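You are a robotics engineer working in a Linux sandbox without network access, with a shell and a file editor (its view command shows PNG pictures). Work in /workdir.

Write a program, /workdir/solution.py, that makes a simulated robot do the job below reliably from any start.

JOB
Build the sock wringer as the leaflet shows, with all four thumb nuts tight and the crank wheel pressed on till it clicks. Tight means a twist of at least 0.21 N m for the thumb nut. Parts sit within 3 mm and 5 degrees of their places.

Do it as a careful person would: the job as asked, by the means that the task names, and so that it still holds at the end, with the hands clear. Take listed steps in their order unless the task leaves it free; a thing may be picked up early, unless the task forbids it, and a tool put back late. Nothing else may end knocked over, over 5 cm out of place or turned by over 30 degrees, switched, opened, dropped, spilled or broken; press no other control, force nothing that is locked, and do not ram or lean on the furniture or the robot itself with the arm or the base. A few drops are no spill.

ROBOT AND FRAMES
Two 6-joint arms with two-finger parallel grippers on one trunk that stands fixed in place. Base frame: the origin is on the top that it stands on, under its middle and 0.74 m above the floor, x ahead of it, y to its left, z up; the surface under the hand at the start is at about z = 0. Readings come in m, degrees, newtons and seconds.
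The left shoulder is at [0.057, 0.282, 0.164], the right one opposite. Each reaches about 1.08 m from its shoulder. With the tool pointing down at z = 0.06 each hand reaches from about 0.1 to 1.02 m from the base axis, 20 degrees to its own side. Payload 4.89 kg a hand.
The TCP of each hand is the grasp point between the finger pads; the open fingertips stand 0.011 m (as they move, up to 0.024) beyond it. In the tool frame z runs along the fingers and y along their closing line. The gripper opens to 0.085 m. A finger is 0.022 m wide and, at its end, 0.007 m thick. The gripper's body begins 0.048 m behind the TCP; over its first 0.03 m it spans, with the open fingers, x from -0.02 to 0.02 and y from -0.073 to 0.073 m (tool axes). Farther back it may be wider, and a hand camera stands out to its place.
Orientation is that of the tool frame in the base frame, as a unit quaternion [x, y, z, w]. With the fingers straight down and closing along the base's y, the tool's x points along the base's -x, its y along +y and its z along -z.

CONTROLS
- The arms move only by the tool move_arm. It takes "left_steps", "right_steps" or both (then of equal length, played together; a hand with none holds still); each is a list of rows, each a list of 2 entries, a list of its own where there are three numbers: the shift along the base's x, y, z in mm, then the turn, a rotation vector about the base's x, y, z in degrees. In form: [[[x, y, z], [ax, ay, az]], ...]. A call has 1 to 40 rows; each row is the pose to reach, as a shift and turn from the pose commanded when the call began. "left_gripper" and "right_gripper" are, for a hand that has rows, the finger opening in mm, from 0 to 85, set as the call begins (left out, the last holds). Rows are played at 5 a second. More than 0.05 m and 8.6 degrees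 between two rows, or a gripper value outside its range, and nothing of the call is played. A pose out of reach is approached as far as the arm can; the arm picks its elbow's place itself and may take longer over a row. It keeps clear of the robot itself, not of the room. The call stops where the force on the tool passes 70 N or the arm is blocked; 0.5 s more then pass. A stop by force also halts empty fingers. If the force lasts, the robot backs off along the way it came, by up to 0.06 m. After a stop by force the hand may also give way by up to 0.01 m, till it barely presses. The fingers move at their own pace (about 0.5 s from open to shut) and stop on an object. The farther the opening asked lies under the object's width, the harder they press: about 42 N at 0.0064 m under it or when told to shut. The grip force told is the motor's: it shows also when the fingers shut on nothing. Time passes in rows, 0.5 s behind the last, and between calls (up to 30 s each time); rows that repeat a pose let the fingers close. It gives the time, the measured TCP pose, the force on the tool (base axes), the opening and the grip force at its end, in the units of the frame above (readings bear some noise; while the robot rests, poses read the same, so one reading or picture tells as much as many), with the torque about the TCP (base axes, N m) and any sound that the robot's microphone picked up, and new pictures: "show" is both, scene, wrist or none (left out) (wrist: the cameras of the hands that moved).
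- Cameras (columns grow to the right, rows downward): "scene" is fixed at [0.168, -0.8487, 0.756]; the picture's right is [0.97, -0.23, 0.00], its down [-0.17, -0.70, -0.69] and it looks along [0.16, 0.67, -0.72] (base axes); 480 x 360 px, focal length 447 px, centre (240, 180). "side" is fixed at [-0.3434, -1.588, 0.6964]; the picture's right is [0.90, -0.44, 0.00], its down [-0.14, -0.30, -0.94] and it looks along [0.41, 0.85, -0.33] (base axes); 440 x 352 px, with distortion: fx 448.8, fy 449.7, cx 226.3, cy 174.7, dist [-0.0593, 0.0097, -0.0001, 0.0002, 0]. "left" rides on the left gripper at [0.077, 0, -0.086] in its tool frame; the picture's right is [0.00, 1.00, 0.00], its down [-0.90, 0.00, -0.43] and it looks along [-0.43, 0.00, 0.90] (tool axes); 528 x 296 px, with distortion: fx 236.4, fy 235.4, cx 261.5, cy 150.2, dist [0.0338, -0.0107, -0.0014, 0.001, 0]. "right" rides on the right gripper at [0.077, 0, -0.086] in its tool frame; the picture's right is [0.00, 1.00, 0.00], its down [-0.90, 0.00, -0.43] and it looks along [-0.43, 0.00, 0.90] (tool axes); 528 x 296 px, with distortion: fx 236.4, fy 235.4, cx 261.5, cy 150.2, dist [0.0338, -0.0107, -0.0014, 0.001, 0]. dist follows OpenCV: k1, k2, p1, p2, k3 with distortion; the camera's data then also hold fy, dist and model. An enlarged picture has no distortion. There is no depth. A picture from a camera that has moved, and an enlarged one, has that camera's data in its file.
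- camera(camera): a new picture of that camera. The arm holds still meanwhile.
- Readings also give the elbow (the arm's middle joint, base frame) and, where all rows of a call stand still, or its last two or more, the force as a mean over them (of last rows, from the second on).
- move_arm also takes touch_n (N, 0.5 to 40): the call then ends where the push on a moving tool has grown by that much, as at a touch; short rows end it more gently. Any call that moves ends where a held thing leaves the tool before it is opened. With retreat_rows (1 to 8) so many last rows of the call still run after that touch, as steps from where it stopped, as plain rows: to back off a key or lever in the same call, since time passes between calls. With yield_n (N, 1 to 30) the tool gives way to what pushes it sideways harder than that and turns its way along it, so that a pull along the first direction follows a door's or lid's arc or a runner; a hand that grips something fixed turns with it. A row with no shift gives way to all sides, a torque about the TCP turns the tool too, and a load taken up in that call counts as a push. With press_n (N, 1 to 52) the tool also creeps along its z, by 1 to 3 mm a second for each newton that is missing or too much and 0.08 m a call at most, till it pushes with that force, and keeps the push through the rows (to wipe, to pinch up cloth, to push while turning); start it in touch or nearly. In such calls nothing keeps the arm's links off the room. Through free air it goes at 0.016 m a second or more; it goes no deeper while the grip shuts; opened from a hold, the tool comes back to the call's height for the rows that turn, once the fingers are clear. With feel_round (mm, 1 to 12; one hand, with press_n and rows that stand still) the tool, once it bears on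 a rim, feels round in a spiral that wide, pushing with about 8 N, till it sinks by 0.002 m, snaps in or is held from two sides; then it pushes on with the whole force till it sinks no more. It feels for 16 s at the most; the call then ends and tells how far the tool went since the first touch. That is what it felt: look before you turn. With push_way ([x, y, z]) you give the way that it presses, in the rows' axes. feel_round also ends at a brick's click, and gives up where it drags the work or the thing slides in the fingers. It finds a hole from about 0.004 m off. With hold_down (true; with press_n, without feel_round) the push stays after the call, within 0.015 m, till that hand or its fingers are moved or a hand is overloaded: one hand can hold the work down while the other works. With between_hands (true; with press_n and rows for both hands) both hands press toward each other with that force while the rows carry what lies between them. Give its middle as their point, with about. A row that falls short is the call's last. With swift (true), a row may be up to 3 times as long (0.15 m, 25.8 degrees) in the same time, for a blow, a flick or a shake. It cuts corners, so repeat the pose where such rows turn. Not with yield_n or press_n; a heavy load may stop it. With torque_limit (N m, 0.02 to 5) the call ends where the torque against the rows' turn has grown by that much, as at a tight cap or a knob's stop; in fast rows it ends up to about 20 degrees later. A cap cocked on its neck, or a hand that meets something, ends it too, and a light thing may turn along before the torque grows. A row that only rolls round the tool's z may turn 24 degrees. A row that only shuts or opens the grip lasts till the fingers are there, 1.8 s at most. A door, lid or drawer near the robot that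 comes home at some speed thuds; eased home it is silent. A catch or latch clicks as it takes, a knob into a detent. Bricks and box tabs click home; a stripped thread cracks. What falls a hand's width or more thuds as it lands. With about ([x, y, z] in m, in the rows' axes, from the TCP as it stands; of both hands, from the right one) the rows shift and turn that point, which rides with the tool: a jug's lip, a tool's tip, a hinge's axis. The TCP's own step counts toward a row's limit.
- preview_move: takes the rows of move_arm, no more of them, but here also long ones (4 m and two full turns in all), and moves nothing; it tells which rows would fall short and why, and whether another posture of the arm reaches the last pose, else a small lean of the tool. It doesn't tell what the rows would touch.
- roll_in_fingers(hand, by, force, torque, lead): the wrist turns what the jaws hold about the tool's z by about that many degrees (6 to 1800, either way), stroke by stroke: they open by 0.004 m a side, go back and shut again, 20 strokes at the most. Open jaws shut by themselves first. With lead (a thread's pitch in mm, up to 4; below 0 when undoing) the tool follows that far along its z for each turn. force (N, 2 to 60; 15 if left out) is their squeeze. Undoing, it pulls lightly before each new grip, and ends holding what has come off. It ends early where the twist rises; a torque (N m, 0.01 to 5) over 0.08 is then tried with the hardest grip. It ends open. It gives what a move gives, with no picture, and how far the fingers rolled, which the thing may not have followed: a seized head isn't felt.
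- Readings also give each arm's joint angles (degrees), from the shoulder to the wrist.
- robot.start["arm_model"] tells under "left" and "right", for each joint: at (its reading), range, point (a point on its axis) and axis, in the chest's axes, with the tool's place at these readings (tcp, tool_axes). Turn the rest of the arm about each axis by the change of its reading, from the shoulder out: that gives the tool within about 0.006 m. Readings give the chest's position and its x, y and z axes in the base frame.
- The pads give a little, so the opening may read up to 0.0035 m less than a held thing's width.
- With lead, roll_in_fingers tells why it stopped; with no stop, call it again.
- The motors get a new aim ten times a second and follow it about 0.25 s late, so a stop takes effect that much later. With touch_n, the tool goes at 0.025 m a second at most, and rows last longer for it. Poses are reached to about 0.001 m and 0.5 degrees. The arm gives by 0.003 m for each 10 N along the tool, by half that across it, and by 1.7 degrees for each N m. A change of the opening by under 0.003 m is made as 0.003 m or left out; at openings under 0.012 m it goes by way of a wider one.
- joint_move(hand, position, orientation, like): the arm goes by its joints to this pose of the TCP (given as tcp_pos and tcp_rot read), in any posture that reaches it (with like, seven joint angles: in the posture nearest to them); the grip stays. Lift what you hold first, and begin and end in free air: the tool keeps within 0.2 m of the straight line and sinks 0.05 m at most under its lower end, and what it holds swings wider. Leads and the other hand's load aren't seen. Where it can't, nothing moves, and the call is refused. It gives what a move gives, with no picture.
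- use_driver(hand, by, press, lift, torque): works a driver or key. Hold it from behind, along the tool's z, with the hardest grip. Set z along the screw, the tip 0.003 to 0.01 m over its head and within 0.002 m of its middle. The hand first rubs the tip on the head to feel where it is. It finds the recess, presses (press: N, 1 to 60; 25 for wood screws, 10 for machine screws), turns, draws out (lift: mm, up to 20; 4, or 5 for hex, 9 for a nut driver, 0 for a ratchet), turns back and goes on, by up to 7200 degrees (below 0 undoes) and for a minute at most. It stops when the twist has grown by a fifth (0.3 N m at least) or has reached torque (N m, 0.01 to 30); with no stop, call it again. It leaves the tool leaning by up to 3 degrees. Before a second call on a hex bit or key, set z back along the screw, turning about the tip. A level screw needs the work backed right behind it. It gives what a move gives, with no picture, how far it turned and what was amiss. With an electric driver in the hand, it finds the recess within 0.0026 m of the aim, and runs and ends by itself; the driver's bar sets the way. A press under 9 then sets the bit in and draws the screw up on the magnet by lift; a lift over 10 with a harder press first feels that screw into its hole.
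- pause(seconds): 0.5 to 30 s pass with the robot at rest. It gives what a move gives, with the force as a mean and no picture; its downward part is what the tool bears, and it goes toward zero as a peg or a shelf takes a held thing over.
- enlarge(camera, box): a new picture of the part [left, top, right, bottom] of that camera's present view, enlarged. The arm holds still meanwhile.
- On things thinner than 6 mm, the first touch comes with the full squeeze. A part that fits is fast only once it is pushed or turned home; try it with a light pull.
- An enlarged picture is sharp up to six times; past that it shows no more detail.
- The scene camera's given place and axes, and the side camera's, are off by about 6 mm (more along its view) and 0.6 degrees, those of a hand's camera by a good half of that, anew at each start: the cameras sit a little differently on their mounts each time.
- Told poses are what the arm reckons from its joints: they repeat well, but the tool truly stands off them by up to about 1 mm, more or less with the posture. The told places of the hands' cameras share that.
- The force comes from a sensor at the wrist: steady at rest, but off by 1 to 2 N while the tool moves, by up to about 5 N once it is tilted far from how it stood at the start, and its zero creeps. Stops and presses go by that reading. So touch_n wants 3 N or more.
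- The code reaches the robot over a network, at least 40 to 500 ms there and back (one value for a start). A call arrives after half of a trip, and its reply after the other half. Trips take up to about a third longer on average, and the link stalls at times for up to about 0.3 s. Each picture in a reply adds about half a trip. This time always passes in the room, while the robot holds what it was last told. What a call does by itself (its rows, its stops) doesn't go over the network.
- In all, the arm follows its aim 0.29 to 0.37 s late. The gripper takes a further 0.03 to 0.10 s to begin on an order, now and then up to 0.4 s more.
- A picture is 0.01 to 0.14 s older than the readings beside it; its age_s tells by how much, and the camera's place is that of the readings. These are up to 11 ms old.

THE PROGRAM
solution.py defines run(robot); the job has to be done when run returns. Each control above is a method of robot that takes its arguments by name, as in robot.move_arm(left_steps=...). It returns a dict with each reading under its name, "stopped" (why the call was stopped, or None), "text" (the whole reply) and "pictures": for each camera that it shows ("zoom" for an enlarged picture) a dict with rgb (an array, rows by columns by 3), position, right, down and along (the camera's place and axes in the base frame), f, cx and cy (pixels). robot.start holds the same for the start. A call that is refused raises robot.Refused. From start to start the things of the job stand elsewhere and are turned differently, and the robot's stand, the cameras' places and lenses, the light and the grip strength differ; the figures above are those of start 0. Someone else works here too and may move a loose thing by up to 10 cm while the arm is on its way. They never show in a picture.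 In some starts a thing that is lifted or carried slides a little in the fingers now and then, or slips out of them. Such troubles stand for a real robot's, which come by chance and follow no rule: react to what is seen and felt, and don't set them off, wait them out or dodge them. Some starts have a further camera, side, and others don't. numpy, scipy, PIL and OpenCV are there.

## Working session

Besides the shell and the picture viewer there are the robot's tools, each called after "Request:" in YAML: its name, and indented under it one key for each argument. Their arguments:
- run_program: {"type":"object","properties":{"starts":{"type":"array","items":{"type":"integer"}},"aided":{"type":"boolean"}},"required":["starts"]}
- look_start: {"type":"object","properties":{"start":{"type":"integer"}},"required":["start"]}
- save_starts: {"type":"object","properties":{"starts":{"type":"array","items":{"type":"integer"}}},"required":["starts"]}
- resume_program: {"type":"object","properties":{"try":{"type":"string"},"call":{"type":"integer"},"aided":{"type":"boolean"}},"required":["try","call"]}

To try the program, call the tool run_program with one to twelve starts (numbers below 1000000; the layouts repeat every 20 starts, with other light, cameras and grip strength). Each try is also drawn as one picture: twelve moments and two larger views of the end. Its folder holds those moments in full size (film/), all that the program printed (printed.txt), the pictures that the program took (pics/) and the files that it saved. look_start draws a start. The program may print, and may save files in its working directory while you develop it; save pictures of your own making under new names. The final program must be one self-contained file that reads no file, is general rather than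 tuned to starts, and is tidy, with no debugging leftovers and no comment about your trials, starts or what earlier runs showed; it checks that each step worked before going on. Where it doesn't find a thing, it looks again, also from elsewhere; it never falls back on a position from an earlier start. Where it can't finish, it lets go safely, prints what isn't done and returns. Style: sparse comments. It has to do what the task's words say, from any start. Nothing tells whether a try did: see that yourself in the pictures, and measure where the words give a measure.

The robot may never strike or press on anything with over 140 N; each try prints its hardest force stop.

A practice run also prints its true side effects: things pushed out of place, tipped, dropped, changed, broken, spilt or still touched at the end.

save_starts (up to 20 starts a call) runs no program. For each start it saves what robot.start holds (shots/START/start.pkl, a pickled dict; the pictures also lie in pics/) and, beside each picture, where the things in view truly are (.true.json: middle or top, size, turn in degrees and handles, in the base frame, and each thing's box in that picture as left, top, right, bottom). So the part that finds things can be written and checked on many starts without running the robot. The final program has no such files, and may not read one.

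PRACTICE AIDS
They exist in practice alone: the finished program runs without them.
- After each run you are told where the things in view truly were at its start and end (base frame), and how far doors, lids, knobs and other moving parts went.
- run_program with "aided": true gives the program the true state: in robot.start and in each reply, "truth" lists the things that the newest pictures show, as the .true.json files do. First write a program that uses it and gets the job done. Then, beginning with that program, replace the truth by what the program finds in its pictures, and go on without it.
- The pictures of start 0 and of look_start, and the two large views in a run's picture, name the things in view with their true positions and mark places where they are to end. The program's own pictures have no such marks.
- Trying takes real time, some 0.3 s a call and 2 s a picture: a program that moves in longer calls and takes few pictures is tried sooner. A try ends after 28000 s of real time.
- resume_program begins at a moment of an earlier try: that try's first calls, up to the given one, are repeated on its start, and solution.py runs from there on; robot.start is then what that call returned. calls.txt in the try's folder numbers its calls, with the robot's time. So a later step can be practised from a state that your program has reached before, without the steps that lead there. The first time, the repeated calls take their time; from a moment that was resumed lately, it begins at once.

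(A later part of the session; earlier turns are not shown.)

```bash
cd /workdir && cat src/g_bench.py
```

```text
# ---------------------------------------------------------------- the table and what lies on it

TABLE = np.array([(-0.1, -0.7), (0.62, 0.7)])
FAR_SIDE = np.array([(0.5, -0.3), (0.75, 0.3)])
STATIONS = [("right", 0.42, -0.4), ("right", 0.33, -0.1), ("left", 0.42, 0.22), ("left", 0.19, 0.17)]
FURTHER = [("right", 0.16, 0.0), ("right", 0.19, -0.25), ("left", 0.3, 0.5), ("right", 0.25, -0.55), ("left", 0.45, -0.05)]


def believed(fitted):
    return fitted.support > 0.3 and fitted.score > 0.62


def facing(arm, R, point, height):
    """The tool pose, turned by R, whose camera looks at a point from that height."""
    camera = R @ arm.camera
    along = camera[:3, 2]
    return moved(R, point - along * (point[2] - height) / along[2] - camera[:3, 3])


class Bench:
    """What is known of the things on the table, and the looking that keeps it true."""

    def __init__(self, robot):
        readings, self.sounds = dict(robot.start), set()
        self.arms = {name: Arm(robot, name, readings, self.sounds) for name in ("right", "left")}
        self.arms["right"].other, self.arms["left"].other = self.arms["left"], self.arms["right"]
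        self.things = []

    def named(self, name):
        return [t for t in self.things if t.name == name]

    @property
    def base(self):
        return self.named("base")[0]

    def others(self, *without):
        return [(t.shape, t.pose) for t in self.things if t not in without]

    def ground(self, x, y):
        boards = (t for t in self.things if t.name in BOARDS)
        return BOARD * MM * any(t.shape.depth(apply(inv(t.pose), (x, y, t.pose[2, 3]))) < 0 for t in boards)

    def missing(self):
        return [name for name, kind in KINDS.items() if len(self.named(name)) < kind.count]

    def travel(self, arm, T, opening=None, then=()):
        """Takes a hand to a pose, with the other arm clear of that and of the poses that come then."""
        goal, other = arm.joints(T), arm.other
        if goal is None:
            raise Blocked("a pose is out of reach")
        obstacles = Obstacles([t for t in self.things if t is not arm.held])
        needed = [arm.links(q) for q in map(arm.joints, [T, *then]) if q is not None]
        for park in [None] if other.held or other.engaged else [None, *PARKS]:
            standing = other.links(other.angles if park is None else park)
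            path = all(clear_of_arm(links, standing) for links in needed) and route(arm, goal, obstacles, standing, opening)
            aside = path and park is not None and route(other, park, obstacles, arm.links(arm.angles))
            if aside:
                other.follow(aside)
            if aside or path and park is None:
                return arm.follow(path, opening, 0.7 if arm.held else 1.0)
        raise Blocked("no clear way was found")

    def park(self, arm):
        if not any(np.abs(arm.angles - park).max() < 3 for park in PARKS):
            self.travel(arm, arm.tool(PARKS[0]))

    def overview(self, name, x, y, z=0.45, density=1.55):
        """A wide view from high over a spot."""
        arm, R = self.arms[name], turn(EY, 12) @ DOWN
        self.park(arm.other)
        self.travel(arm, moved(R, (x, y, z) - apply(R, arm.camera[:3, 3])), 0.085)
        return arm.look([(x + a * z, y + b * z, 0) for a in (-0.33, 0.45 if density > 1 else 1) for b in (-0.93, 0.93)], density)

    def find(self, names, views, region=TABLE):
        """Adds the things of these kinds that the views show and that are not yet known."""
        for name in [name for name in names if region is FAR_SIDE or name != "leaflet"]:
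            count = KINDS[name].count - len(self.named(name))
            ground = (lambda x, y: 0.0) if name in FIXTURES else self.ground
            for found in detect(name, views, region, ground, self.others(), count) if count else ():
                if believed(found):
                    self.things.append(Thing(name, self.settled(name, found, views, self.others())))

    def settled(self, name, fitted, views, others):
        """A fitted pose, laid flat on the ground if the views bear that out as well."""
        shape, T = SHAPES[name], fitted.pose
        views = showing(views, T, shape)
        if KINDS[name].round and abs(T[2, 2]) < 0.7:
            up = unit(EZ - T[2, 2] * T[:3, 2])
        else:
            k = np.argmax(np.abs(T[2, :3]))
            up = T[:3, k] * np.sign(T[2, k])
        if views and angle(up, EZ) < 15 and name not in FIXTURES:
            sight = sum(unit(v.eye - T[:3, 3]) for v in views)
            flat = resting(shape, aligning(up, EZ) @ T, *T[:2, 3], self.ground(*T[:2, 3]))
            sunk = flat[2, 3] - T[2, 3]
            flat = fit(shape, moved(flat, sight * (1, 1, 0) * sunk / sight[2]), views, others, (2, 1.2, 0.7, 0.5), FLAT)
            if flat.support > 0.85 * fitted.support or angle(up, EZ) < 2.5 and abs(sunk) < 2 * MM:
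                T = flat.pose
        return levelled(name, T)

    def calibrate(self, arm):
        arm.go(placed(arm.pose, (*arm.pose[:2, 3], max(0.38, arm.pose[2, 3]))), 0.085)
        for park in PARKS:
            if arm.calibrate():
                return
            with suppress(Blocked):
                self.travel(arm, arm.tool(park))
        raise Failure(f"the {arm.name} camera does not show the fingers")

    def survey(self):
        for arm in self.arms.values():
            self.calibrate(arm)
        for x, y in ((0.5, -0.05), (0.45, -0.15), (0.52, 0.05)):
            self.things = []
            ahead = self.overview("right", x, y, 0.55, 0.5)
            views = [self.overview(*station) for station in STATIONS]
            self.find(["leaflet"], [ahead], FAR_SIDE)
            self.find(self.missing(), views)
            self.search(self.missing(), FURTHER)
            if self.named("base") and self.named("leaflet"):
                return
        raise Failure("the base and the leaflet were not found")

    def search(self, names, stations):
        """Looks from one station after another till no thing of these kinds is missing."""
        for station in stations:
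            if set(names) & set(self.missing()):
                with suppress(Blocked):
                    self.update([self.overview(*station)])

    def update(self, views, region=TABLE):
        """Forgets the loose things that the views show to be gone, and finds them anew."""
        for thing in [t for t in self.things if t.loose and not any(t is arm.held for arm in self.arms.values())]:
            kind, others = KINDS[thing.name], self.others(thing)
            clear = [v for v in views if self.in_sight(thing, v)]
            if clear and not believed(rate(kind, judge(kind.shape, thing.pose, clear, others), clear, others)):
                if not believed(refine(kind, thing.pose, clear, others)):
                    self.things.remove(thing)
        self.find([name for name in self.missing() if name not in FIXTURES], views, region)

    def in_sight(self, thing, view):
        faces = view.faces(thing.shape, thing.pose)
        seen = view.inside(view.project(faces)) & view.unhidden(faces, self.others(thing))
        return len(faces) > 0 and seen.mean() > 0.8 and angle(view.eye - thing.pose[:3, 3], EZ) < 50

    def inspect(self, part, views):
        """Fits a loose part to close views. Tells whether it is still there."""
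        kind, others = KINDS[part.name], self.others(part)
        fitted = refine(kind, part.pose, views, others)
        if fitted.support < 0.6:
            fitted = refine(kind, part.pose, views, others, thorough=True)
        newest = rate(kind, judge(kind.shape, fitted.pose, views[-1:], others), views[-1:], others)
        if believed(newest):
            part.pose = self.settled(part.name, fitted, views, others)
        return believed(newest)

    def move_base(self, T):
        self.base.pose = T
        for thing in self.things:
            if thing.seat is not None:
                thing.pose = T @ thing.seat

    def stack(self):
        """The base with the parts that have no play on it as one shape, and all else."""
        members = [t for t in self.things if t.seat is not None and t.name in ("block", "plate", "bridge")]
        group = Group([(self.base.shape, np.eye(4))] + [(t.shape, t.seat) for t in members])
        return group, self.others(self.base, *members)

    def sight_base(self, view):
        """Trims the base's pose by a view, or finds that it has been pushed a little."""
        (shape, others), start = self.stack(), moved(self.base.pose, -self.base.pose[2, 3] * EZ)
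        fitted = fit(shape, start, [view], others, (2.5, 1.5, 1, 0.7, 0.5), stiffness((0.9, 0.9, 0.3), (0.05, 0.05, 0.3)))
        if fitted.support < 0.6:
            pushed = fit(shape, start, [view], others, (7, 5, 3, 2, 1.2, 0.7, 0.5), FLAT)
            fitted = pushed if pushed.support > fitted.support + 0.12 else fitted
        if fitted.support < 0.33:
            raise Failure("the base is not where it was")
        self.move_base(placed(turn(EZ, heading(fitted.pose[:3, 0])), fitted.pose[:3, 3]))

    def find_base(self, view):
        """Finds the base again, with what is on it, near where it stood."""
        old, (shape, others) = self.base.pose, self.stack()
        region = old[:2, 3] + np.array([[-0.13], [0.13]])
        hints = sorted(search(KINDS["base"], view, region, lambda x, y: 0.0, ()), key=lambda hint: -hint[0])
        starts = [T if T[:3, 0] @ old[:3, 0] > 0 else T @ turn(EZ, 180) for _, T in hints[:6]]
        fits = [fit(shape, T, [view], (), (8, 5, 3, 1.5, 1, 0.6), FLAT) for T in [moved(old, -old[2, 3] * EZ), *starts]]
        best = max(fits, key=lambda f: f.support)
        if best.support > 0.3:
            self.move_base(best.pose)

    def look_over(self, point):
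        """A wide view of a spot's surroundings, by the hand that gets there."""
        x, y = np.clip(point[:2], (0.14, -0.58), (0.47, 0.58))
        for name in ("left", "right") if y > 0 else ("right", "left"):
            with suppress(Blocked):
                return self.overview(name, x, y)
        raise Blocked("no hand gets a view")

    def spots(self, part):
        """Free, flat places to put a part down on, the best first."""
        grid = np.array([(x, y, 0.004) for x in np.arange(0.16, 0.47, 0.02) for y in np.arange(-0.4, 0.5, 0.02)])
        room = np.full(len(grid), 0.13)
        for thing in self.things:
            if thing.name in BOARDS:
                own = np.abs(apply(inv(thing.pose), grid)[:, :2]) - thing.shape.high[:2]
                edge = np.abs(own.max(1)) if thing.name == "parts board" else own.max(1)
                room[edge < part.shape.reach + 0.006] = 0
            elif thing is not part:
                low = apply(thing.pose, thing.shape.cloud[::3])
                room = np.minimum(room, cKDTree(low[:, :2]).query(grid[:, :2])[0] - 0.04 * (thing.name == "leaflet"))
        merit = room - 0.06 * np.linalg.norm(grid[:, :2] - (0.3, part.pose[1, 3] / 2), axis=1)
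        spots = []
        for i in np.argsort(-merit):
            if room[i] > part.shape.reach + 0.01 and all(np.linalg.norm(grid[i] - s) > 0.12 for s in spots):
                spots.append(grid[i])
        return spots[:3]
```

```bash
cd /workdir && cat src/h_job.py
```

```text
# ---------------------------------------------------------------- the job

def seats(places, z, R=np.eye(4)):
    return [placed(R, np.array([x, y, z]) * MM) for x, y in places]


def crank_seat(outward):
    """The crank's place, handle down, on the shaft end that points this way."""
    return frame(np.cross(outward, -EZ), outward, (113 * outward + 83 * EZ) * MM)


ENDS = [(-STUD_X, 0), (STUD_X, 0)]
STUDS = [(-STUD_X, -STUD_Y), (STUD_X, STUD_Y), (-STUD_X, STUD_Y), (STUD_X, -STUD_Y)]
ACROSS, ALONG = turn(EZ, 90), turn(EY, 90)
STEPS = [("drip tray", "tray", seats([(0, 0)], 21)),
         ("lower blocks", "block", seats(ENDS, 34.5, ACROSS)),
         ("lower roller", "lower roller", seats([(0, 0)], 46, ALONG)),
         ("upper blocks", "block", seats(ENDS, 71.5, ACROSS)),
         ("drive roller", "drive roller", seats([(0, 0)], 83, ALONG)),
         ("keeper plates", "plate", seats(ENDS, 95, ACROSS)),
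         ("springs", "spring", seats(STUDS, 108)),
         ("top bridge", "bridge", seats([(0, 0)], 121)),
         ("thumb nuts", "nut", seats(STUDS, 133.5)),
         ("crank wheel", "crank", [crank_seat(EX), crank_seat(-EX)])]
# Parts that no stud guides: how high over its seat each gets a last look, and how far it may be off (mm).
UNGUIDED = {"tray": (9, 2.0), "lower roller": (28, 1.2), "drive roller": (28, 1.2)}
# How else than upright a part may be put down, with the effort of righting it from there.
STANCES = {"block": [(turn(EX, 90), 6.5), (turn(EX, -90), 6.5), (turn(EY, 90), 6), (turn(EY, -90), 6)]}
NUT_TORQUE, PLAY = 0.3, 2.5 * MM


def density(part):
    return float(np.clip(0.16 / part.shape.reach, 2.4, 6))


class Job(Bench):
    """Takes the parts one by one and fits them."""

    def vacant(self, name, places):
        seated = [t for t in self.things if t.seat is not None]
        if name == "crank":
            shafts = [t.seat[:3, 2] for t in seated if t.name == "drive roller"]
            places = [seat for seat in places if all(seat[:3, 2] @ shaft > 0 for shaft in shafts)]
        return [seat for seat in places if all(distance(seat, t.seat) > 0.005 for t in seated)]

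    @property
    def clicked(self):
        return any(not t.loose for t in self.named("crank")) and any("click" in s or "snap" in s for s in self.sounds)

    def undone(self):
        return [step for step in STEPS if self.vacant(*step[1:])] + [("crank's click", None, [])] * (not self.clicked)

    # -------------------------------------------------------- choosing

    def goals(self, name, places):
        options = [(seat, 0.0) for seat in self.vacant(name, places)]
        if name == "drive roller":
            ways = [places[0], places[0] @ turn(EY, 180)]
            efforts = [min(20.0, self.crank_effort(seat[:3, 2])) for seat in ways]
            options = [(seat, effort - min(efforts)) for seat, effort in zip(ways, efforts)]
        goals = []
        for seat, cost in options:
            way, rise, lean = -EZ, ABOVE - apply(seat, SHAPES[name].cloud)[:, 2].min(), 40 if "roller" in name else 15
            if name == "crank":
                way, rise, lean = -(self.base.pose @ seat)[:3, 2], 0.03, 62
            goals += [Target(self.base.pose @ seat @ same, way, rise, seat @ same, cost, lean) for same in likenesses(name)]
        return goals

    def crank_effort(self, outward):
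        """How hard it will be to press the crank onto the finished wringer from this side."""
        things = [t for t in self.things if not t.loose]
        things += [Thing(name, self.base.pose @ seat) for _, name, places in STEPS[:-1] for seat in places]
        seat = crank_seat(outward)
        crank = Thing("crank", self.base.pose @ seat)
        planner, target = Planner(self.arms.values(), crank, things, []), Target(crank.pose, -crank.pose[:3, 2], 0.03, seat)
        usable = [g for g in grasps("crank") if tilt(g.pose) < 62 and tilt(crank.pose @ g.pose) < 47]
        return planner.pressing()[0] + min(planner.putting(arm, crank.pose @ g.pose, g.width, target)[0] + tilt(g.pose) / 30
                                           + 3 * (arm.side > 0) for arm in self.arms.values() for g in usable[::2])

    def stagings(self, part):
        targets = []
        stances = [] if "roller" in part.name else [(same, 0) for same in likenesses(part.name) if same[0, 0] > 0.99]
        for rank, (x, y, _) in enumerate(self.spots(part)):
            for (stance, effort), yaw in itertools.product(stances + STANCES.get(part.name, []), range(0, 360, 30)):
                T = resting(part.shape, turn(EZ, yaw) @ stance, x, y, self.ground(x, y))
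                targets.append(Target(T, -EZ, 0.05, cost=2.5 + effort + 0.15 * rank, upright=not effort))
        return targets

    def choose(self, parts, goals):
        """The part that is easiest to bring to one of the goals, with its first move."""
        planners = [Planner(self.arms.values(), part, self.things, goals) for part in parts]
        options = [(p.part, p.transfer(p.part.pose, goals)) for p in planners]
        if not any(move and move.cost < 3.5 for _, move in options):
            options += [(p.part, p.transfer(p.part.pose, self.stagings(p.part))) for p in planners]
        return min((option for option in options if option[1]), key=lambda option: option[1].cost, default=(None, None))

    # -------------------------------------------------------- taking

    def approach(self, part, move, goals):
        """Brings a hand over a part and makes sure of its pose. Gives the move that suits it then."""
        arm, views = move.arm, []
        self.park(arm.other)
        grasp = part.pose @ move.grasp.pose
        over = placed(aligning(grasp[:3, 2], -EZ) @ grasp, grasp[:3, 3] + max(0.13, move.lift + 0.03) * EZ)
        for T in sorted([over @ shift(y=side * 0.08) for side in (1, -1)], key=lambda T: distance(T, arm.pose)):
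            if not views:
                with suppress(Blocked):
                    self.travel(arm, T, move.opening)
                    views.append(arm.look(part.corners(0.008), density(part)))
        for _ in range(4):
            grasp = part.pose @ move.grasp.pose
            self.travel(arm, grasp @ shift(z=-HOVER), move.opening, [grasp])
            views.append(arm.look(part.corners(0.008), density(part)))
            if not self.inspect(part, views):
                self.things.remove(part)
                raise Failure(f"the {part.name} is not where it was")
            for _ in range(10):
                _, move = self.choose([part], goals)
                if move is None or move.arm is not arm:
                    return None
                grasp = part.pose @ move.grasp.pose
                if twist(grasp, arm.pose) > 40 or arm.reaches(grasp):
                    break
                part.refused.append((arm, grasp))
            if distance(grasp @ shift(z=-HOVER), arm.pose) < 0.03 and twist(grasp, arm.pose) < 16:
                return move
        return None

    def take(self, part, move):
        arm, grasp, width = move.arm, part.pose @ move.grasp.pose, move.grasp.width
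        arm.go(grasp @ shift(z=-HOVER), move.opening)
        arm.align(grasp @ shift(z=-0.045))
        if arm.probe(0.045 * grasp[:3, 2], 7, 4 * MM):
            arm.withdraw(move.opening, 0.08)
            raise Failure(f"the hand met something on its way to the {part.name}")
        arm.grip(width - (0.003 if part.name == "tray" else 0.008))
        if abs(arm.opening - width + MM) > 3.5 * MM:
            arm.withdraw(move.opening)
            raise Failure(f"the {part.name} was not gripped")
        arm.held, arm.hold, arm.taken = part, inv(arm.pose) @ part.pose, (arm.aim, move)
        if move.lift <= LIFT:
            lifted = moved(arm.aim, LIFT * EZ)
            arm.follow([lifted, lifted @ shift(z=-0.045)], speed=0.4)
        elif arm.probe(move.lift * EZ, 12, 3 * MM):
            raise Failure(f"the {part.name} is stuck")

    def check_hold(self, arm):
        """Measures how the part sits in the fingers, for it may have slid."""
        part, (_, move) = arm.held, arm.taken
        if arm.opening < move.grasp.width - 5 * MM:
            raise Failure(f"the {part.name} slipped out")
        view = arm.look(part.corners(0.01), 1.5 * density(part))
        tool = arm.pose
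        best = fit(part.shape, part.pose, [view], (), (1.2, 0.7, 0.5), stiffness((0.3, 0.3, 0.15), (0.2, 0.5, 0.2), tool))
        least = best.support + 0.1
        for down, degrees in itertools.product((0, 0.004, 0.008), (0, -7, 7)):
            start = nudged(part.pose, np.r_[-down * EZ, np.radians(degrees) * tool[:3, 1]])
            slid = fit(part.shape, start, [view], prior=stiffness((1.5, 0.3, 4), (0.3, 6, 0.3), tool))
            if slid.support > least:
                best, least = slid, slid.support
        if best.support < 0.25 or distance(best.pose, part.pose) > 0.008 or twist(best.pose, part.pose) > 12:
            raise Failure(f"the {part.name} has slid too far in the fingers")
        part.pose, arm.hold = best.pose, inv(tool) @ best.pose

    # -------------------------------------------------------- putting

    def aim_at(self, arm, target, short):
        """Measures the hold and the base, and lines the part up `short` metres before its target."""
        self.check_hold(arm)
        if target.final:
            self.sight_base(arm.look(self.base.corners(0.005), 2.4))
            target.pose = self.base.pose @ target.seat
        arm.align(moved(target.pose @ inv(arm.hold), -short * target.way))

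    @staticmethod
    def left_to_go(arm, target):
        return float((target.pose - arm.held.pose)[:3, 3] @ target.way)

    def put(self, move):
        """Carries the held part to its target and lets go of it there."""
        arm, part, target = move.arm, move.arm.held, move.target
        seat_it = {"nut": self.screw, "crank": self.slip_on}.get(part.name, self.thread)
        if part.name in UNGUIDED or not target.final:
            seat_it = self.lay
        T = target.pose @ inv(arm.hold)
        self.travel(arm, moved(T, -target.rise * target.way), then=[T])
        for _ in range(3):
            self.aim_at(arm, target, target.rise)
            if seat_it(move):
                break
            arm.go(moved(arm.aim, (self.left_to_go(arm, target) - target.rise) * target.way), speed=0.3)
        else:
            raise Failure(f"the {part.name} did not go into its place")
        arm.withdraw(move.release)
        part.pose, part.seat = levelled(part.name, target.pose), target.seat
        part.refused.clear()
        if target.final:
            self.verify(arm, part)

    def lay(self, move):
        arm, target = move.arm, move.target
        short = UNGUIDED[arm.held.name][0] * MM if target.final else 0.008
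        if not arm.probe((self.left_to_go(arm, target) - short) * target.way, 10, 4 * MM):
            if target.final:
                self.aim_at(arm, target, short)
            arm.probe((short + 0.003) * target.way, 4)
        return self.left_to_go(arm, target) < (2 if target.final else 5) * MM

    def thread(self, move):
        """Lowers a part over its studs, feeling round wherever it catches."""
        arm, target = move.arm, move.target
        for yaw in (0, 0, 0, 0.7, -1.4, 0.7):
            if yaw:
                arm.go(placed(turn(EZ, yaw) @ arm.aim, arm.aim[:3, 3] + MM * EZ))
            arm.probe((self.left_to_go(arm, target) - (move.drop or -0.003)) * target.way, 5, 3 * MM)
            if self.left_to_go(arm, target) < move.drop + 2.5 * MM:
                return True
            on_tips = apply(arm.held.pose, arm.held.shape.cloud)[:, 2].min() > (LEDGE + 4) * MM
            arm.press(target.way, 7, feel_round=4 if on_tips else 2)
        return False

    def screw(self, move):
        """Sets a nut on its stud and turns it down till it is tight."""
        arm, target, part, hold = move.arm, move.target, move.arm.held, move.arm.hold
        arm.probe((self.left_to_go(arm, target) - 0.002) * target.way, 4, 1.5 * MM)
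        arm.press(target.way, 5, feel_round=3)
        left, axis = self.left_to_go(arm, target), part.pose[:3, 3]
        if not 3.5 * MM < left < 7.5 * MM:
            return False
        for _ in range(7):
            degrees, tight = arm.roll(1800, NUT_TORQUE)
            left -= degrees / 360 * MM
            if tight and left < 2 * MM:
                return True
            if tight:
                break
            upright = aligning(part.pose[:3, 2], EZ) @ part.pose
            arm.align(placed(upright, (*axis[:2], target.pose[2, 3] + max(left, 0))) @ inv(hold))
        for _ in range(5):
            if arm.opening > move.grasp.width + 2 * MM:
                arm.roll(-1800, 1.5 * NUT_TORQUE)
        if arm.opening > move.grasp.width + 2 * MM:
            arm.withdraw(move.release)
        else:
            arm.probe(0.02 * EZ, 8)
        raise Failure("the nut did not run down its thread")

    def slip_on(self, move):
        """Slides the crank onto the shaft as far as it goes freely."""
        arm, target = move.arm, move.target
        self.sounds.clear()
        for _ in range(3):
            arm.probe((self.left_to_go(arm, target) + 0.004) * target.way, 6, 1.5 * MM)
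            if self.left_to_go(arm, target) < 3 * MM:
                return True
            arm.press(target.way, 8, feel_round=4)
        return False

    def steady(self, arm, T):
        """Takes hold of the wringer by the bridge's handle."""
        self.travel(arm, T @ shift(z=-0.06), 0.03, [T])
        arm.engaged = True
        if arm.probe(0.06 * T[:3, 2], 8, 4 * MM) and distance(arm.pose, T) > 0.005:
            raise Failure("the hand met something on its way to the bridge")
        arm.grip(0)

    def press_crank(self):
        """Presses on the wheel's face till it clicks, while the other hand holds the wringer."""
        crank = self.named("crank")[0]
        _, arm, press, grasp, hold = Planner(self.arms.values(), crank, self.things, []).pressing()
        if arm is None:
            raise Failure("no way to press the crank was found")
        way = -crank.pose[:3, 2]
        self.steady(arm.other, hold)
        self.travel(arm, moved(press, -0.01 * way) @ shift(z=-0.06), PRESS_OPENING, [press])
        arm.engaged = True
        if arm.probe(0.06 * press[:3, 2], 8, 4 * MM):
            raise Failure("the hand met something on its way to the crank")
        if not arm.probe(0.022 * way, 6):
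            self.things.remove(crank)
            raise Failure("the crank is off its shaft")
        for force in (30, 45, 52, 52, 52):
            if not self.clicked and distance(arm.pose, press) < 0.018:
                arm.press(way, force)
        slid = (arm.pose - press)[:3, 3] * (1, 1, 0)
        self.move_base(moved(self.base.pose, slid - PLAY * way))
        arm.go(moved(arm.aim, -0.024 * way), speed=0.15)
        arm.align(moved(press, slid - 0.01 * way))
        if not self.clicked:
            raise Failure("the crank did not click")
        self.centre_roller(arm, moved(grasp, slid), way)
        arm.other.withdraw(0.03, 0.06)

    def centre_roller(self, arm, grasp, way):
        """The press has pushed the drive roller to the end of its play: draws it back by the wheel."""
        arm.grip(0.068)
        if not arm.probe((grasp - arm.aim)[:3, 3], 6, 3 * MM):
            arm.grip(0.05)
            arm.probe(-PLAY * way, 6, 0.6 * MM)
        arm.withdraw(0.068)

    def verify(self, arm, part):
        """Looks whether a part sits in its seat; if not, it counts as loose again."""
        view = arm.look(part.corners(0.02), density(part))
        if part.name in UNGUIDED:
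            self.sight_base(view)
        fitted = refine(KINDS[part.name], part.pose, [view], self.others(part), thorough=True)
        off = np.abs((fitted.pose - part.pose)[:3, 3] @ self.base.pose[:3, :3]) / MM
        lean = angle(fitted.pose[:3, 2], part.pose[:3, 2])
        slack = 1 + 0.3 * part.setbacks.count("seat")
        if part.name in UNGUIDED:
            wrong = off[0] > UNGUIDED[part.name][1] * slack or off[1] > 2.5 or off[2] > 3 or lean > 2 * slack
        else:
            wrong = off.max() > (12 if part.name == "crank" else 5) * slack
        if wrong and fitted.support > 0.55:
            part.pose, part.seat = levelled(part.name, fitted.pose), None
            part.setbacks.append("seat")

    # -------------------------------------------------------- setbacks

    def put_back(self, arm):
        """Empties a hand: what it still holds goes back to where it was taken."""
        part, (origin, move) = arm.held, arm.taken
        if arm.opening < move.grasp.width - 5 * MM:
            self.things.remove(part)
            return arm.withdraw(move.opening, 0.06)
        rise = max(move.lift, 0.04)
        try:
            if np.linalg.norm((arm.pose - origin)[:2, 3]) > 0.002:
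                self.travel(arm, moved(origin, rise * EZ))
        finally:
            arm.probe((origin[2, 3] - arm.aim[2, 3] - 0.003) * EZ, 5, 3 * MM)
            arm.withdraw(move.opening)

    def free_hands(self):
        for arm in self.arms.values():
            with suppress(Failure):
                if arm.engaged:
                    arm.withdraw(max(arm.opening, 0.03), 0.06)
        for arm in self.arms.values():
            with suppress(Failure):
                if arm.held:
                    self.put_back(arm)

    def recover(self, spot):
        """Empties the hands, then looks over the wringer and the spot where something went wrong."""
        self.free_hands()
        with suppress(Failure):
            view = self.look_over(self.base.pose[:3, 3])
            self.find_base(view)
            self.update([view, self.look_over(spot)])

    def advance(self, name, places):
        """Takes one part a move further."""
        if not any(t.loose for t in self.named(name)):
            self.search([name], STATIONS + FURTHER)
        parts, goals = [t for t in self.named(name) if t.loose], self.goals(name, places)
        part, move = self.choose([t for t in parts if "seat" in t.setbacks] or parts, goals)
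        if move is None:
            raise Failure(f"no way to take the {name} was found" if parts else f"no {name} was found")
        self.spot, arm = part.pose[:3, 3], move.arm
        try:
            move = self.approach(part, move, goals)
            if move:
                self.take(part, move)
                self.put(move)
        except Blocked:
            part.setbacks.append(arm)
            raise

    def build(self):
        self.survey()
        tries = collections.Counter()
        while self.undone():
            title, name, places = self.undone()[0]
            tries[title] += 1
            if tries[title] > 6 + 4 * len(places):
                raise Failure(f"the {title} could not be fitted")
            self.spot = self.base.pose[:3, 3]
            try:
                self.advance(name, places) if name else self.press_crank()
            except Failure:
                self.recover(self.spot)

    def finish(self):
        self.free_hands()
        for arm in self.arms.values():
            with suppress(Failure):
                self.park(arm)


def run(robot):
    job = Job(robot)
    try:
        job.build()
    except Failure as trouble:
        print(f"Stopped: {trouble}. Not done: {', '.join(step[0] for step in job.undone())}.")
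    job.finish()
```

```bash
cd /workdir && cat dev/build.py dev/config.py dev/hooks.py dev/lib.py dev/ov.py dev/ev.sh dev/lg.sh dev/t33.py dev/sub.py
```

```text
"""build.py [final] | [resume=path] [extra=file]"""
import glob,sys
args=dict((a.split('=')+[1])[:2] for a in sys.argv[1:])
text='\n'.join(open(f).read() for f in sorted(glob.glob('/workdir/src/*.py')))
if 'final' not in args:
    if 'extra' in args: text+='\n'+open(args['extra']).read()
    text+='\nRESUME=%r\nQUICK=%r\n'%(args.get('resume'),'quick' in args)+open('/workdir/dev/config.py').read()+open('/workdir/dev/hooks.py').read()
compile(text,'solution.py','exec')
open('/workdir/solution.py','w').write(text)
print(len(text.split('\n')),'lines')
TRACE_IN=['advance','approach','take','put','screw','search','slip_on','press_crank','recover','put_back','verify']
TRACE_OUT=['choose','inspect','crank_effort']
CHECKPOINTS=['advance','press_crank','finish']
FINAL_LOOK=True

# ---- development hooks (not part of the final program)
import pickle, time, sys, os, traceback, warnings
warnings.filterwarnings("ignore",message="Gimbal")
np.set_printoptions(precision=4,suppress=True,linewidth=200)
_LOG=open('log.txt','a'); _S=dict(calls=0,t=0.0,views=0,job=None,depth=0)
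def log(*a):
    _LOG.write('%4d %6.1f '%(_S['calls'],_S['t'])+'  '*_S['depth']+' '.join(str(x) for x in a)+'\n'); _LOG.flush()
def show(T): return '%s ypr%s'%(np.round(T[:3,3]*1000,1),np.round(Rotation.from_matrix(T[:3,:3]).as_euler('ZYX',degrees=True),1))
def diff(A,B,axes=None):
    R=np.eye(3) if axes is None else axes[:3,:3]
    return 'd%s r%s'%(np.round((A[:3,3]-B[:3,3])@R*1000,2),np.round(np.degrees(rotvec(A@inv(B)))@R,2))
_SN={id(s):n for n,s in SHAPES.items()}
class _Robot:
    def __init__(s,r): s.r=r; s.start=r.start; s.Refused=r.Refused
    def __getattr__(s,n):
        f=getattr(s.r,n)
        def g(**k):
            try: r=f(**k)
            except s.r.Refused as e: log('REFUSED',n,e); raise
            _S['calls']+=1; _S['t']=r.get('time_s',_S['t'])
            if n=='preview_move':
                if 'short' in r['text']: log('preview',r['text'][:300])
            elif n not in('enlarge','camera') and not (n=='pause' and k['seconds']==0.5 and not r['stopped'] and 'sound' not in r['text']):
                h=k.get('hand') or ('left' if 'left_steps' in k else 'right')
                opts={a:(b if not isinstance(b,float) else round(b,2)) for a,b in k.items() if 'steps' not in a}
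                if n!='move_arm' or r['stopped'] or 'out of reach' in r['text'] or set(opts)-{h+'_gripper'} or opts and opts[h+'_gripper']<r[h+'_opening']*1000-1:
                    log('>',n,h,len(k.get(h+'_steps',[])),opts,'p',np.round(np.array(r[h+'_tcp_pos'])*1000,1),'F',r[h+'_wrist_force'],'M',r[h+'_wrist_torque'],'o',r[h+'_opening'],r[h+'_grasp_force'],'|',(r['stopped'] or '').replace('the force on the tool changed by as much as was asked','TOUCH').replace('; the commanded pose now lies on the row\'s line, as far along as the tool got','').replace('; the commanded pose is now the measured one',' (M)').replace('stopped in ','').replace(' hand)',')'))
                if _S['job'] and any(a.engaged for a in _S['job'].arms.values()):
                    o='left' if h=='right' else 'right'; log('   other p',np.round(np.array(r[o+'_tcp_pos'])*1000,1),'F',r[o+'_wrist_force'],'M',r[o+'_wrist_torque'],r[o+'_grasp_force'])
                extra=[l for l in r['text'].split('\n') if not any(l.startswith(p) for p in ('time_s','left_','right_','chest','stopped','truth','left joints','right joints'))]
                if extra: log('  text:',' / '.join(extra)[:500])
            return r
        return g
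def _brief(x):
    if isinstance(x,Thing): return x.name+show(x.pose)
    if isinstance(x,Arm): return x.name
    if isinstance(x,Move): return 'Move(%s w%.0f o%.0f rel%.0f drop%.0f cost%.2f %s lean%.0f at %s)'%(x.arm.name,x.grasp.width*1000,x.opening*1000,x.release*1000,x.drop*1000,x.cost,'final' if x.target.final else 'stage',tilt(x.target.pose@x.grasp.pose),show(x.target.pose))
    if isinstance(x,Fit): return 'Fit(%.2f/%.2f n%d %s)'%(x.support,x.colour,x.count,show(x.pose))
    if isinstance(x,np.ndarray) and x.shape==(4,4): return show(x)
    if isinstance(x,(tuple,list)): return '['+', '.join(_brief(y) for y in x)+']' if x and isinstance(x[0],(Thing,Fit,str)) else '..'
    if isinstance(x,(str,float,int,bool,np.bool_)) or x is None: return str(x)
    return '.'
def _trace(cls,name,enter=True):
    f=getattr(cls,name)
    def g(self,*a,**k):
        if enter: log(name,*map(_brief,a)); _S['depth']+=1
        t=time.process_time()
        try: r=f(self,*a,**k)
        except Failure as e: log('!!',name,type(e).__name__,e); raise
        finally:
            if enter: _S['depth']-=1
        if not enter or r is not None: log(name,'->',_brief(r),'%.1fs'%(time.process_time()-t))
        return r
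    setattr(cls,name,g)
if QUICK:
    def _screw(self,move):
        arm,target=move.arm,move.target
        arm.probe((self.left_to_go(arm,target)-0.002)*target.way,4,1.5*MM); arm.press(target.way,5,feel_round=3)
        left=self.left_to_go(arm,target); log('nut left %.1f'%(left*1000))
        if not 3.5*MM<left<7.5*MM: return False
        target.seat=moved(target.seat,0.0045*EZ); target.pose=moved(target.pose,0.0045*EZ); return True
    Job.screw=_screw
for _n in TRACE_IN:
    if hasattr(Job,_n): _trace(Job,_n)
for _n in TRACE_OUT:
    if hasattr(Job,_n): _trace(Job,_n,False)
_travel=Bench.travel
def _t(self,arm,T,*a,**k):
    try: return _travel(self,arm,T,*a,**k)
    except Failure as e: log('!! travel',arm.name,show(T),e); raise
Bench.travel=_t
def _state(job):
    return dict(things=[(t.name,t.pose,t.seat) for t in job.things],arms={n:dict(mount=a.mount,aim=a.aim,hold=a.hold,held=job.things.index(a.held) if a.held in job.things else None) for n,a in job.arms.items()},
                readings={k:v for k,v in job.arms['left'].readings.items() if k not in('pictures','truth')},calls=_S['calls'])
_look=Arm.look
def _l(self,points,density):
    v=_look(self,points,density); _S['views']+=1; v.index=_S['views']; os.makedirs('v',exist_ok=True)
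    pickle.dump(dict(png=cv2.imencode('.png',v.rgb)[1],f=v.f,centre=v.centre,told=v.pose@inv(self.mount),arm=self.name,tool=self.pose,opening=self.opening,state=_state(_S['job']),why=sys._getframe(1).f_code.co_name),open('v/%03d.pkl'%v.index,'wb'))
    return v
Arm.look=_l
_fit=fit
def fit(shape,start,views,*a,**k):
    r=_fit(shape,start,views,*a,**k); who=sys._getframe(1).f_code.co_name
    if who not in ('refine','find_pads','<genexpr>','settled','<listcomp>') and not (who=='check_hold' and 'prior' in k):
        tool=inv(inv(views[-1].covers[0][1])) if 'hold' in who else None
        log('fit',who,_SN.get(id(shape),'stack'),[v.index for v in views],'sup %.2f n%d'%(r.support,r.count),diff(r.pose,start,tool))
    return r
_ch=Job.check_hold
def _c(self,arm):
    T=arm.held.pose; _ch(self,arm); log('hold',diff(arm.held.pose,T,arm.pose))
Job.check_hold=_c
_refine=refine
def refine(kind,T,views,others,*a,**k):
    r=_refine(kind,T,views,others,*a,**k); who=sys._getframe(1).f_code.co_name
    if who!='detect': log('refine',who,_SN[id(kind.shape)],[v.index for v in views],_brief(r),diff(r.pose,T))
    return r
_detect=detect
def detect(name,views,*a,**k):
    t=time.process_time(); r=_detect(name,views,*a,**k); log('detect',name,[v.index for v in views],'%.1fs'%(time.process_time()-t),_brief(r)); return r
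_find_pads=find_pads
def find_pads(view,tool):
    f=_find_pads(view,tool); log('pads',diff(inv(view.pose)@tool@inv(f.pose)@view.pose,np.eye(4)),round(f.support,2)); return f
_init=Job.__init__
def _i(self,robot):
    if RESUME:
        st=pickle.load(open(RESUME,'rb')); first=pickle.load(open(os.path.dirname(RESUME)+'/start.pkl','rb')); now=robot.start
        robot.start=first; _init(self,robot); rd=self.arms['left'].readings; rd.update(st['readings']); rd.update({k:v for k,v in now.items() if k in st['readings']})
        self.things=[Thing(*t) for t in st['things']]; _S['calls']=st['calls']
        for n,a in st['arms'].items():
            A=self.arms[n]; A.mount=a['mount']; A.aim=a.get('aim',A.pose); A.hold=a['hold']; A.held=None if a['held'] is None else self.things[a['held']]
        self.survey=lambda:None; pickle.dump(first,open('start.pkl','wb'))
    else:
        _init(self,robot); pickle.dump(robot.start,open('start.pkl','wb'))
    _S['job']=self
Job.__init__=_i
def checkpoint():
    if _S.get('saved')!=_S['calls']:
        _S['saved']=_S['calls']; pickle.dump(_state(_S['job']),open('cp%04d.pkl'%_S['calls'],'wb')); log('== checkpoint',_S['calls'])
def _cp(name):
    f=getattr(Job,name)
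    def g(self,*a,**k):
        if not any(x.held for x in self.arms.values()): checkpoint()
        return f(self,*a,**k)
    setattr(Job,name,g)
for _n in CHECKPOINTS:
    if hasattr(Job,_n): _cp(_n)
_run=run
def run(robot):
    t=time.time()
    try: _run(_Robot(robot))
    except SystemExit: log('exit')
    except Exception as e:
        log(traceback.format_exc()); print('CRASH',repr(e),traceback.format_exc().split('\n')[-4].strip())
    if _S['job']: checkpoint()
    print('calls',_S['calls'],'sim %.0f real %.0f cpu %.0f'%(_S['t'],time.time()-t,time.process_time()))
_fin=Job.finish
def _f(self):
    _fin(self)
    if not FINAL_LOOK or not self.named('base'): return
    with suppress(Failure):
        for t in self.named('crank'):
            if t.seat is not None:
                arm=self.arms['right']; out=t.pose[:3,2]
                for yaw in (90,-90):
                    R=turn(EZ,heading(out)+yaw)@DOWN
                    T=facing(arm,R,t.pose[:3,3]-0.02*out,0.3)
                    with suppress(Blocked):
                        self.travel(arm,T,0.085); v=arm.look(self.base.corners(0.03),3.5); self.sight_base(v)
                        for u in self.things:
                            if u.name in('crank','drive roller','lower roller','nut','tray') and u.seat is not None:
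                                f=_refine(KINDS[u.name],u.pose,[v],self.others(u),thorough=True); log('END',u.name,'%.2f'%f.support,diff(f.pose,u.pose,self.base.pose))
                        break
        _fin(self)
Job.finish=_f
import glob,pickle,os,sys,time
os.environ.setdefault('OMP_NUM_THREADS','1');os.environ.setdefault('OPENBLAS_NUM_THREADS','1')
for _f in sorted(glob.glob('/workdir/src/*.py')): exec(compile(open(_f).read(),_f,'exec'))
from PIL import Image
np.set_printoptions(precision=4,suppress=True,linewidth=160)
def load(f): return pickle.load(open(f,'rb'))
def draw(view,items,scale=2,others=(),crop=None,gamma=0.8):
    im=cv2.resize(view.rgb,None,fx=scale,fy=scale,interpolation=cv2.INTER_CUBIC)
    im=(255*(im/255.)**gamma).astype('u1')
    for it in items:
        shape,T=it[:2]; col=it[2] if len(it)>2 else (0,255,255)
        _,px,n,w=view.outline(shape,T,[o for o in others if o[1] is not T])
        for p,nn in zip(px,n):
            q=(p+0.5)*scale-0.5; t=np.array([nn[1],-nn[0]])*1.5
            cv2.line(im,tuple(((q-t)*16).astype(int)),tuple(((q+t)*16).astype(int)),col,1,cv2.LINE_AA,4)
    return im
def sheet(ims,out,cols=2,labels=None):
    w=max(i.shape[1] for i in ims);h=max(i.shape[0] for i in ims)
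    W=np.zeros((h*((len(ims)+cols-1)//cols),w*cols,3),'u1')
    for k,im in enumerate(ims):
        im=np.ascontiguousarray(im)
        if labels: cv2.putText(im,str(labels[k]),(3,14),0,0.5,(255,255,0),1,cv2.LINE_AA)
        W[(k//cols)*h:(k//cols)*h+im.shape[0],(k%cols)*w:(k%cols)*w+im.shape[1]]=im
    Image.fromarray(W).save(out)
def show(T): return '%s ypr%s'%(np.round(T[:3,3]*1000,2),np.round(Rotation.from_matrix(T[:3,:3]).as_euler('ZYX',degrees=True),2))

def survey_views(s):
    S=load(f'/workdir/data/survey{s}.pkl')['views']; out=[]
    for i in range(0,24,6):
        r=S[i]['reading']; h=S[i]['hand']; T=pose(Rotation.from_quat(r[h+'_tcp_rot']).as_matrix(),r[h+'_tcp_pos'])
        out.append(View(S[i:i+6],np.eye(4),[(hand_shape(85,True),T)]))
    return out,S[0]['truth']
NAMES={'wringer base':'base','bearing block':'block','rubber spring':'spring','keeper plate':'plate','lower roller':'lower roller','drive roller':'drive roller','top bridge':'bridge','drip tray':'tray','thumb nut':'nut','crank wheel':'crank','roller board':'roller board'}
def rview(run,i,mount=None):
    """(view, record) of a recorded look"""
    d=load(glob.glob(f'/workdir/runs/{run}*/v/{i:03d}.pkl')[0]); v=View.__new__(View)
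    v.rgb=cv2.imdecode(d['png'],1); v.f=d['f']; v.centre=d['centre']; v.told=d['told']; v.blurs={}; v.index=i
    st=load(glob.glob(f'/workdir/runs/{run}*/start.pkl')[0]); a=d['arm']
    d['tool']=v.told@inv(inv(pose(Rotation.from_quat(st[a+'_tcp_rot']).as_matrix(),st[a+'_tcp_pos']))@camera_pose(st['pictures'][a]))
    v.pose=v.told@(d['state']['arms'][d['arm']]['mount'] if mount is None else mount); v.covers=[(hand_shape(round(d['opening']/MM),True),d['tool'])]
    return v,d
def rothers(d): return [(SHAPES[n],T) for n,T,_ in d['state']['things']]
"""ov.py RUN scale ids... : overlay of the believed scene after each look (state taken from the next look if there is one)"""
exec(open('/workdir/dev/lib.py').read())
run=sys.argv[1]; sc=float(sys.argv[2]); ims=[]
for a in sys.argv[3:]:
    v,d=rview(run,int(a.rstrip('+-')))
    if a.endswith('+'): d=rview(run,int(a[:-1])+1)[1]
    O=rothers(d)
    im=draw(v,[] if a.endswith('-') else O,max(1,round(sc)),O)
    ims.append(im if sc>=1 else cv2.resize(im,None,fx=sc,fy=sc,interpolation=cv2.INTER_AREA))
sheet(ims,'/workdir/pics/a.png',max(1,1500//max(i.shape[1] for i in ims)),sys.argv[3:])
#!/bin/bash
# ev.sh RUN [from] [to] : main events only
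W=${W:-200} /workdir/dev/lg.sh $1 | awk -v a=${2:-0} -v b=${3:-99999} '$1>=a && $1<=b' | grep -v "fit find_base\|fit check_hold\|== checkpoint\|inspect -> True\| approach \| take \|text: the .* tool went\| verify [lr]\|pads d\|other p"
#!/bin/bash
# lg.sh RUN [pattern] : the log without tracebacks
grep -v '^ *File\|^    [a-z~^ ]*[~^]\|^    [a-z]\|^$' /workdir/runs/$1*/log.txt | sed 's/ypr//g; s/  */ /g; s/\[ /[/g; s/ \]/]/g' | cut -c1-${W:-220}
exec(open('/workdir/dev/lib.py').read())
class R: pass
def job_at(run,cp=None):
    d=glob.glob(f'/workdir/runs/{run}*')[0]; r=R(); r.start=load(d+'/start.pkl'); job=Job(r)
    st=load(sorted(glob.glob(d+'/cp*.pkl'))[-1] if cp is None else d+'/cp%04d.pkl'%cp); job.arms['left'].readings.update(st['readings']); job.things=[Thing(*t) for t in st['things']]
    for n,a in st['arms'].items(): job.arms[n].mount=a['mount']
    return job
def brief(x): return None if x is None else 'Move(%s w%.0f o%.0f rel%.0f drop%.0f cost%.2f %s lean%.0f)'%(x.arm.name,x.grasp.width*1000,x.opening*1000,x.release*1000,x.drop*1000,x.cost,'final' if x.target.final else 'stage',tilt(x.target.pose@x.grasp.pose))
if __name__=='__main__':
  for run,cp in (('019_start3',198),('019_start8',162),('018_start12',None)):
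    job=job_at(run,cp)
    for name,k in (('lower roller',2),('drive roller',4)):
        t=time.time(); part,m=job.choose(job.named(name),STEPS[k][2]); 
        if m is None: print(run,name,None); continue
        T=part.pose@m.grasp.pose; print(run,name,brief(m),T[:3,2],'gap %.3f'%body_gap(m.arm.links(m.arm.joints(T))),m.arm.joints(T).round(),'%.1fs'%(time.time()-t))
def sub(p,*pairs):
    s=open(p).read()
    for a,b in pairs:
        assert s.count(a)==1,(p,a,s.count(a)); s=s.replace(a,b)
    open(p,'w').write(s)
```

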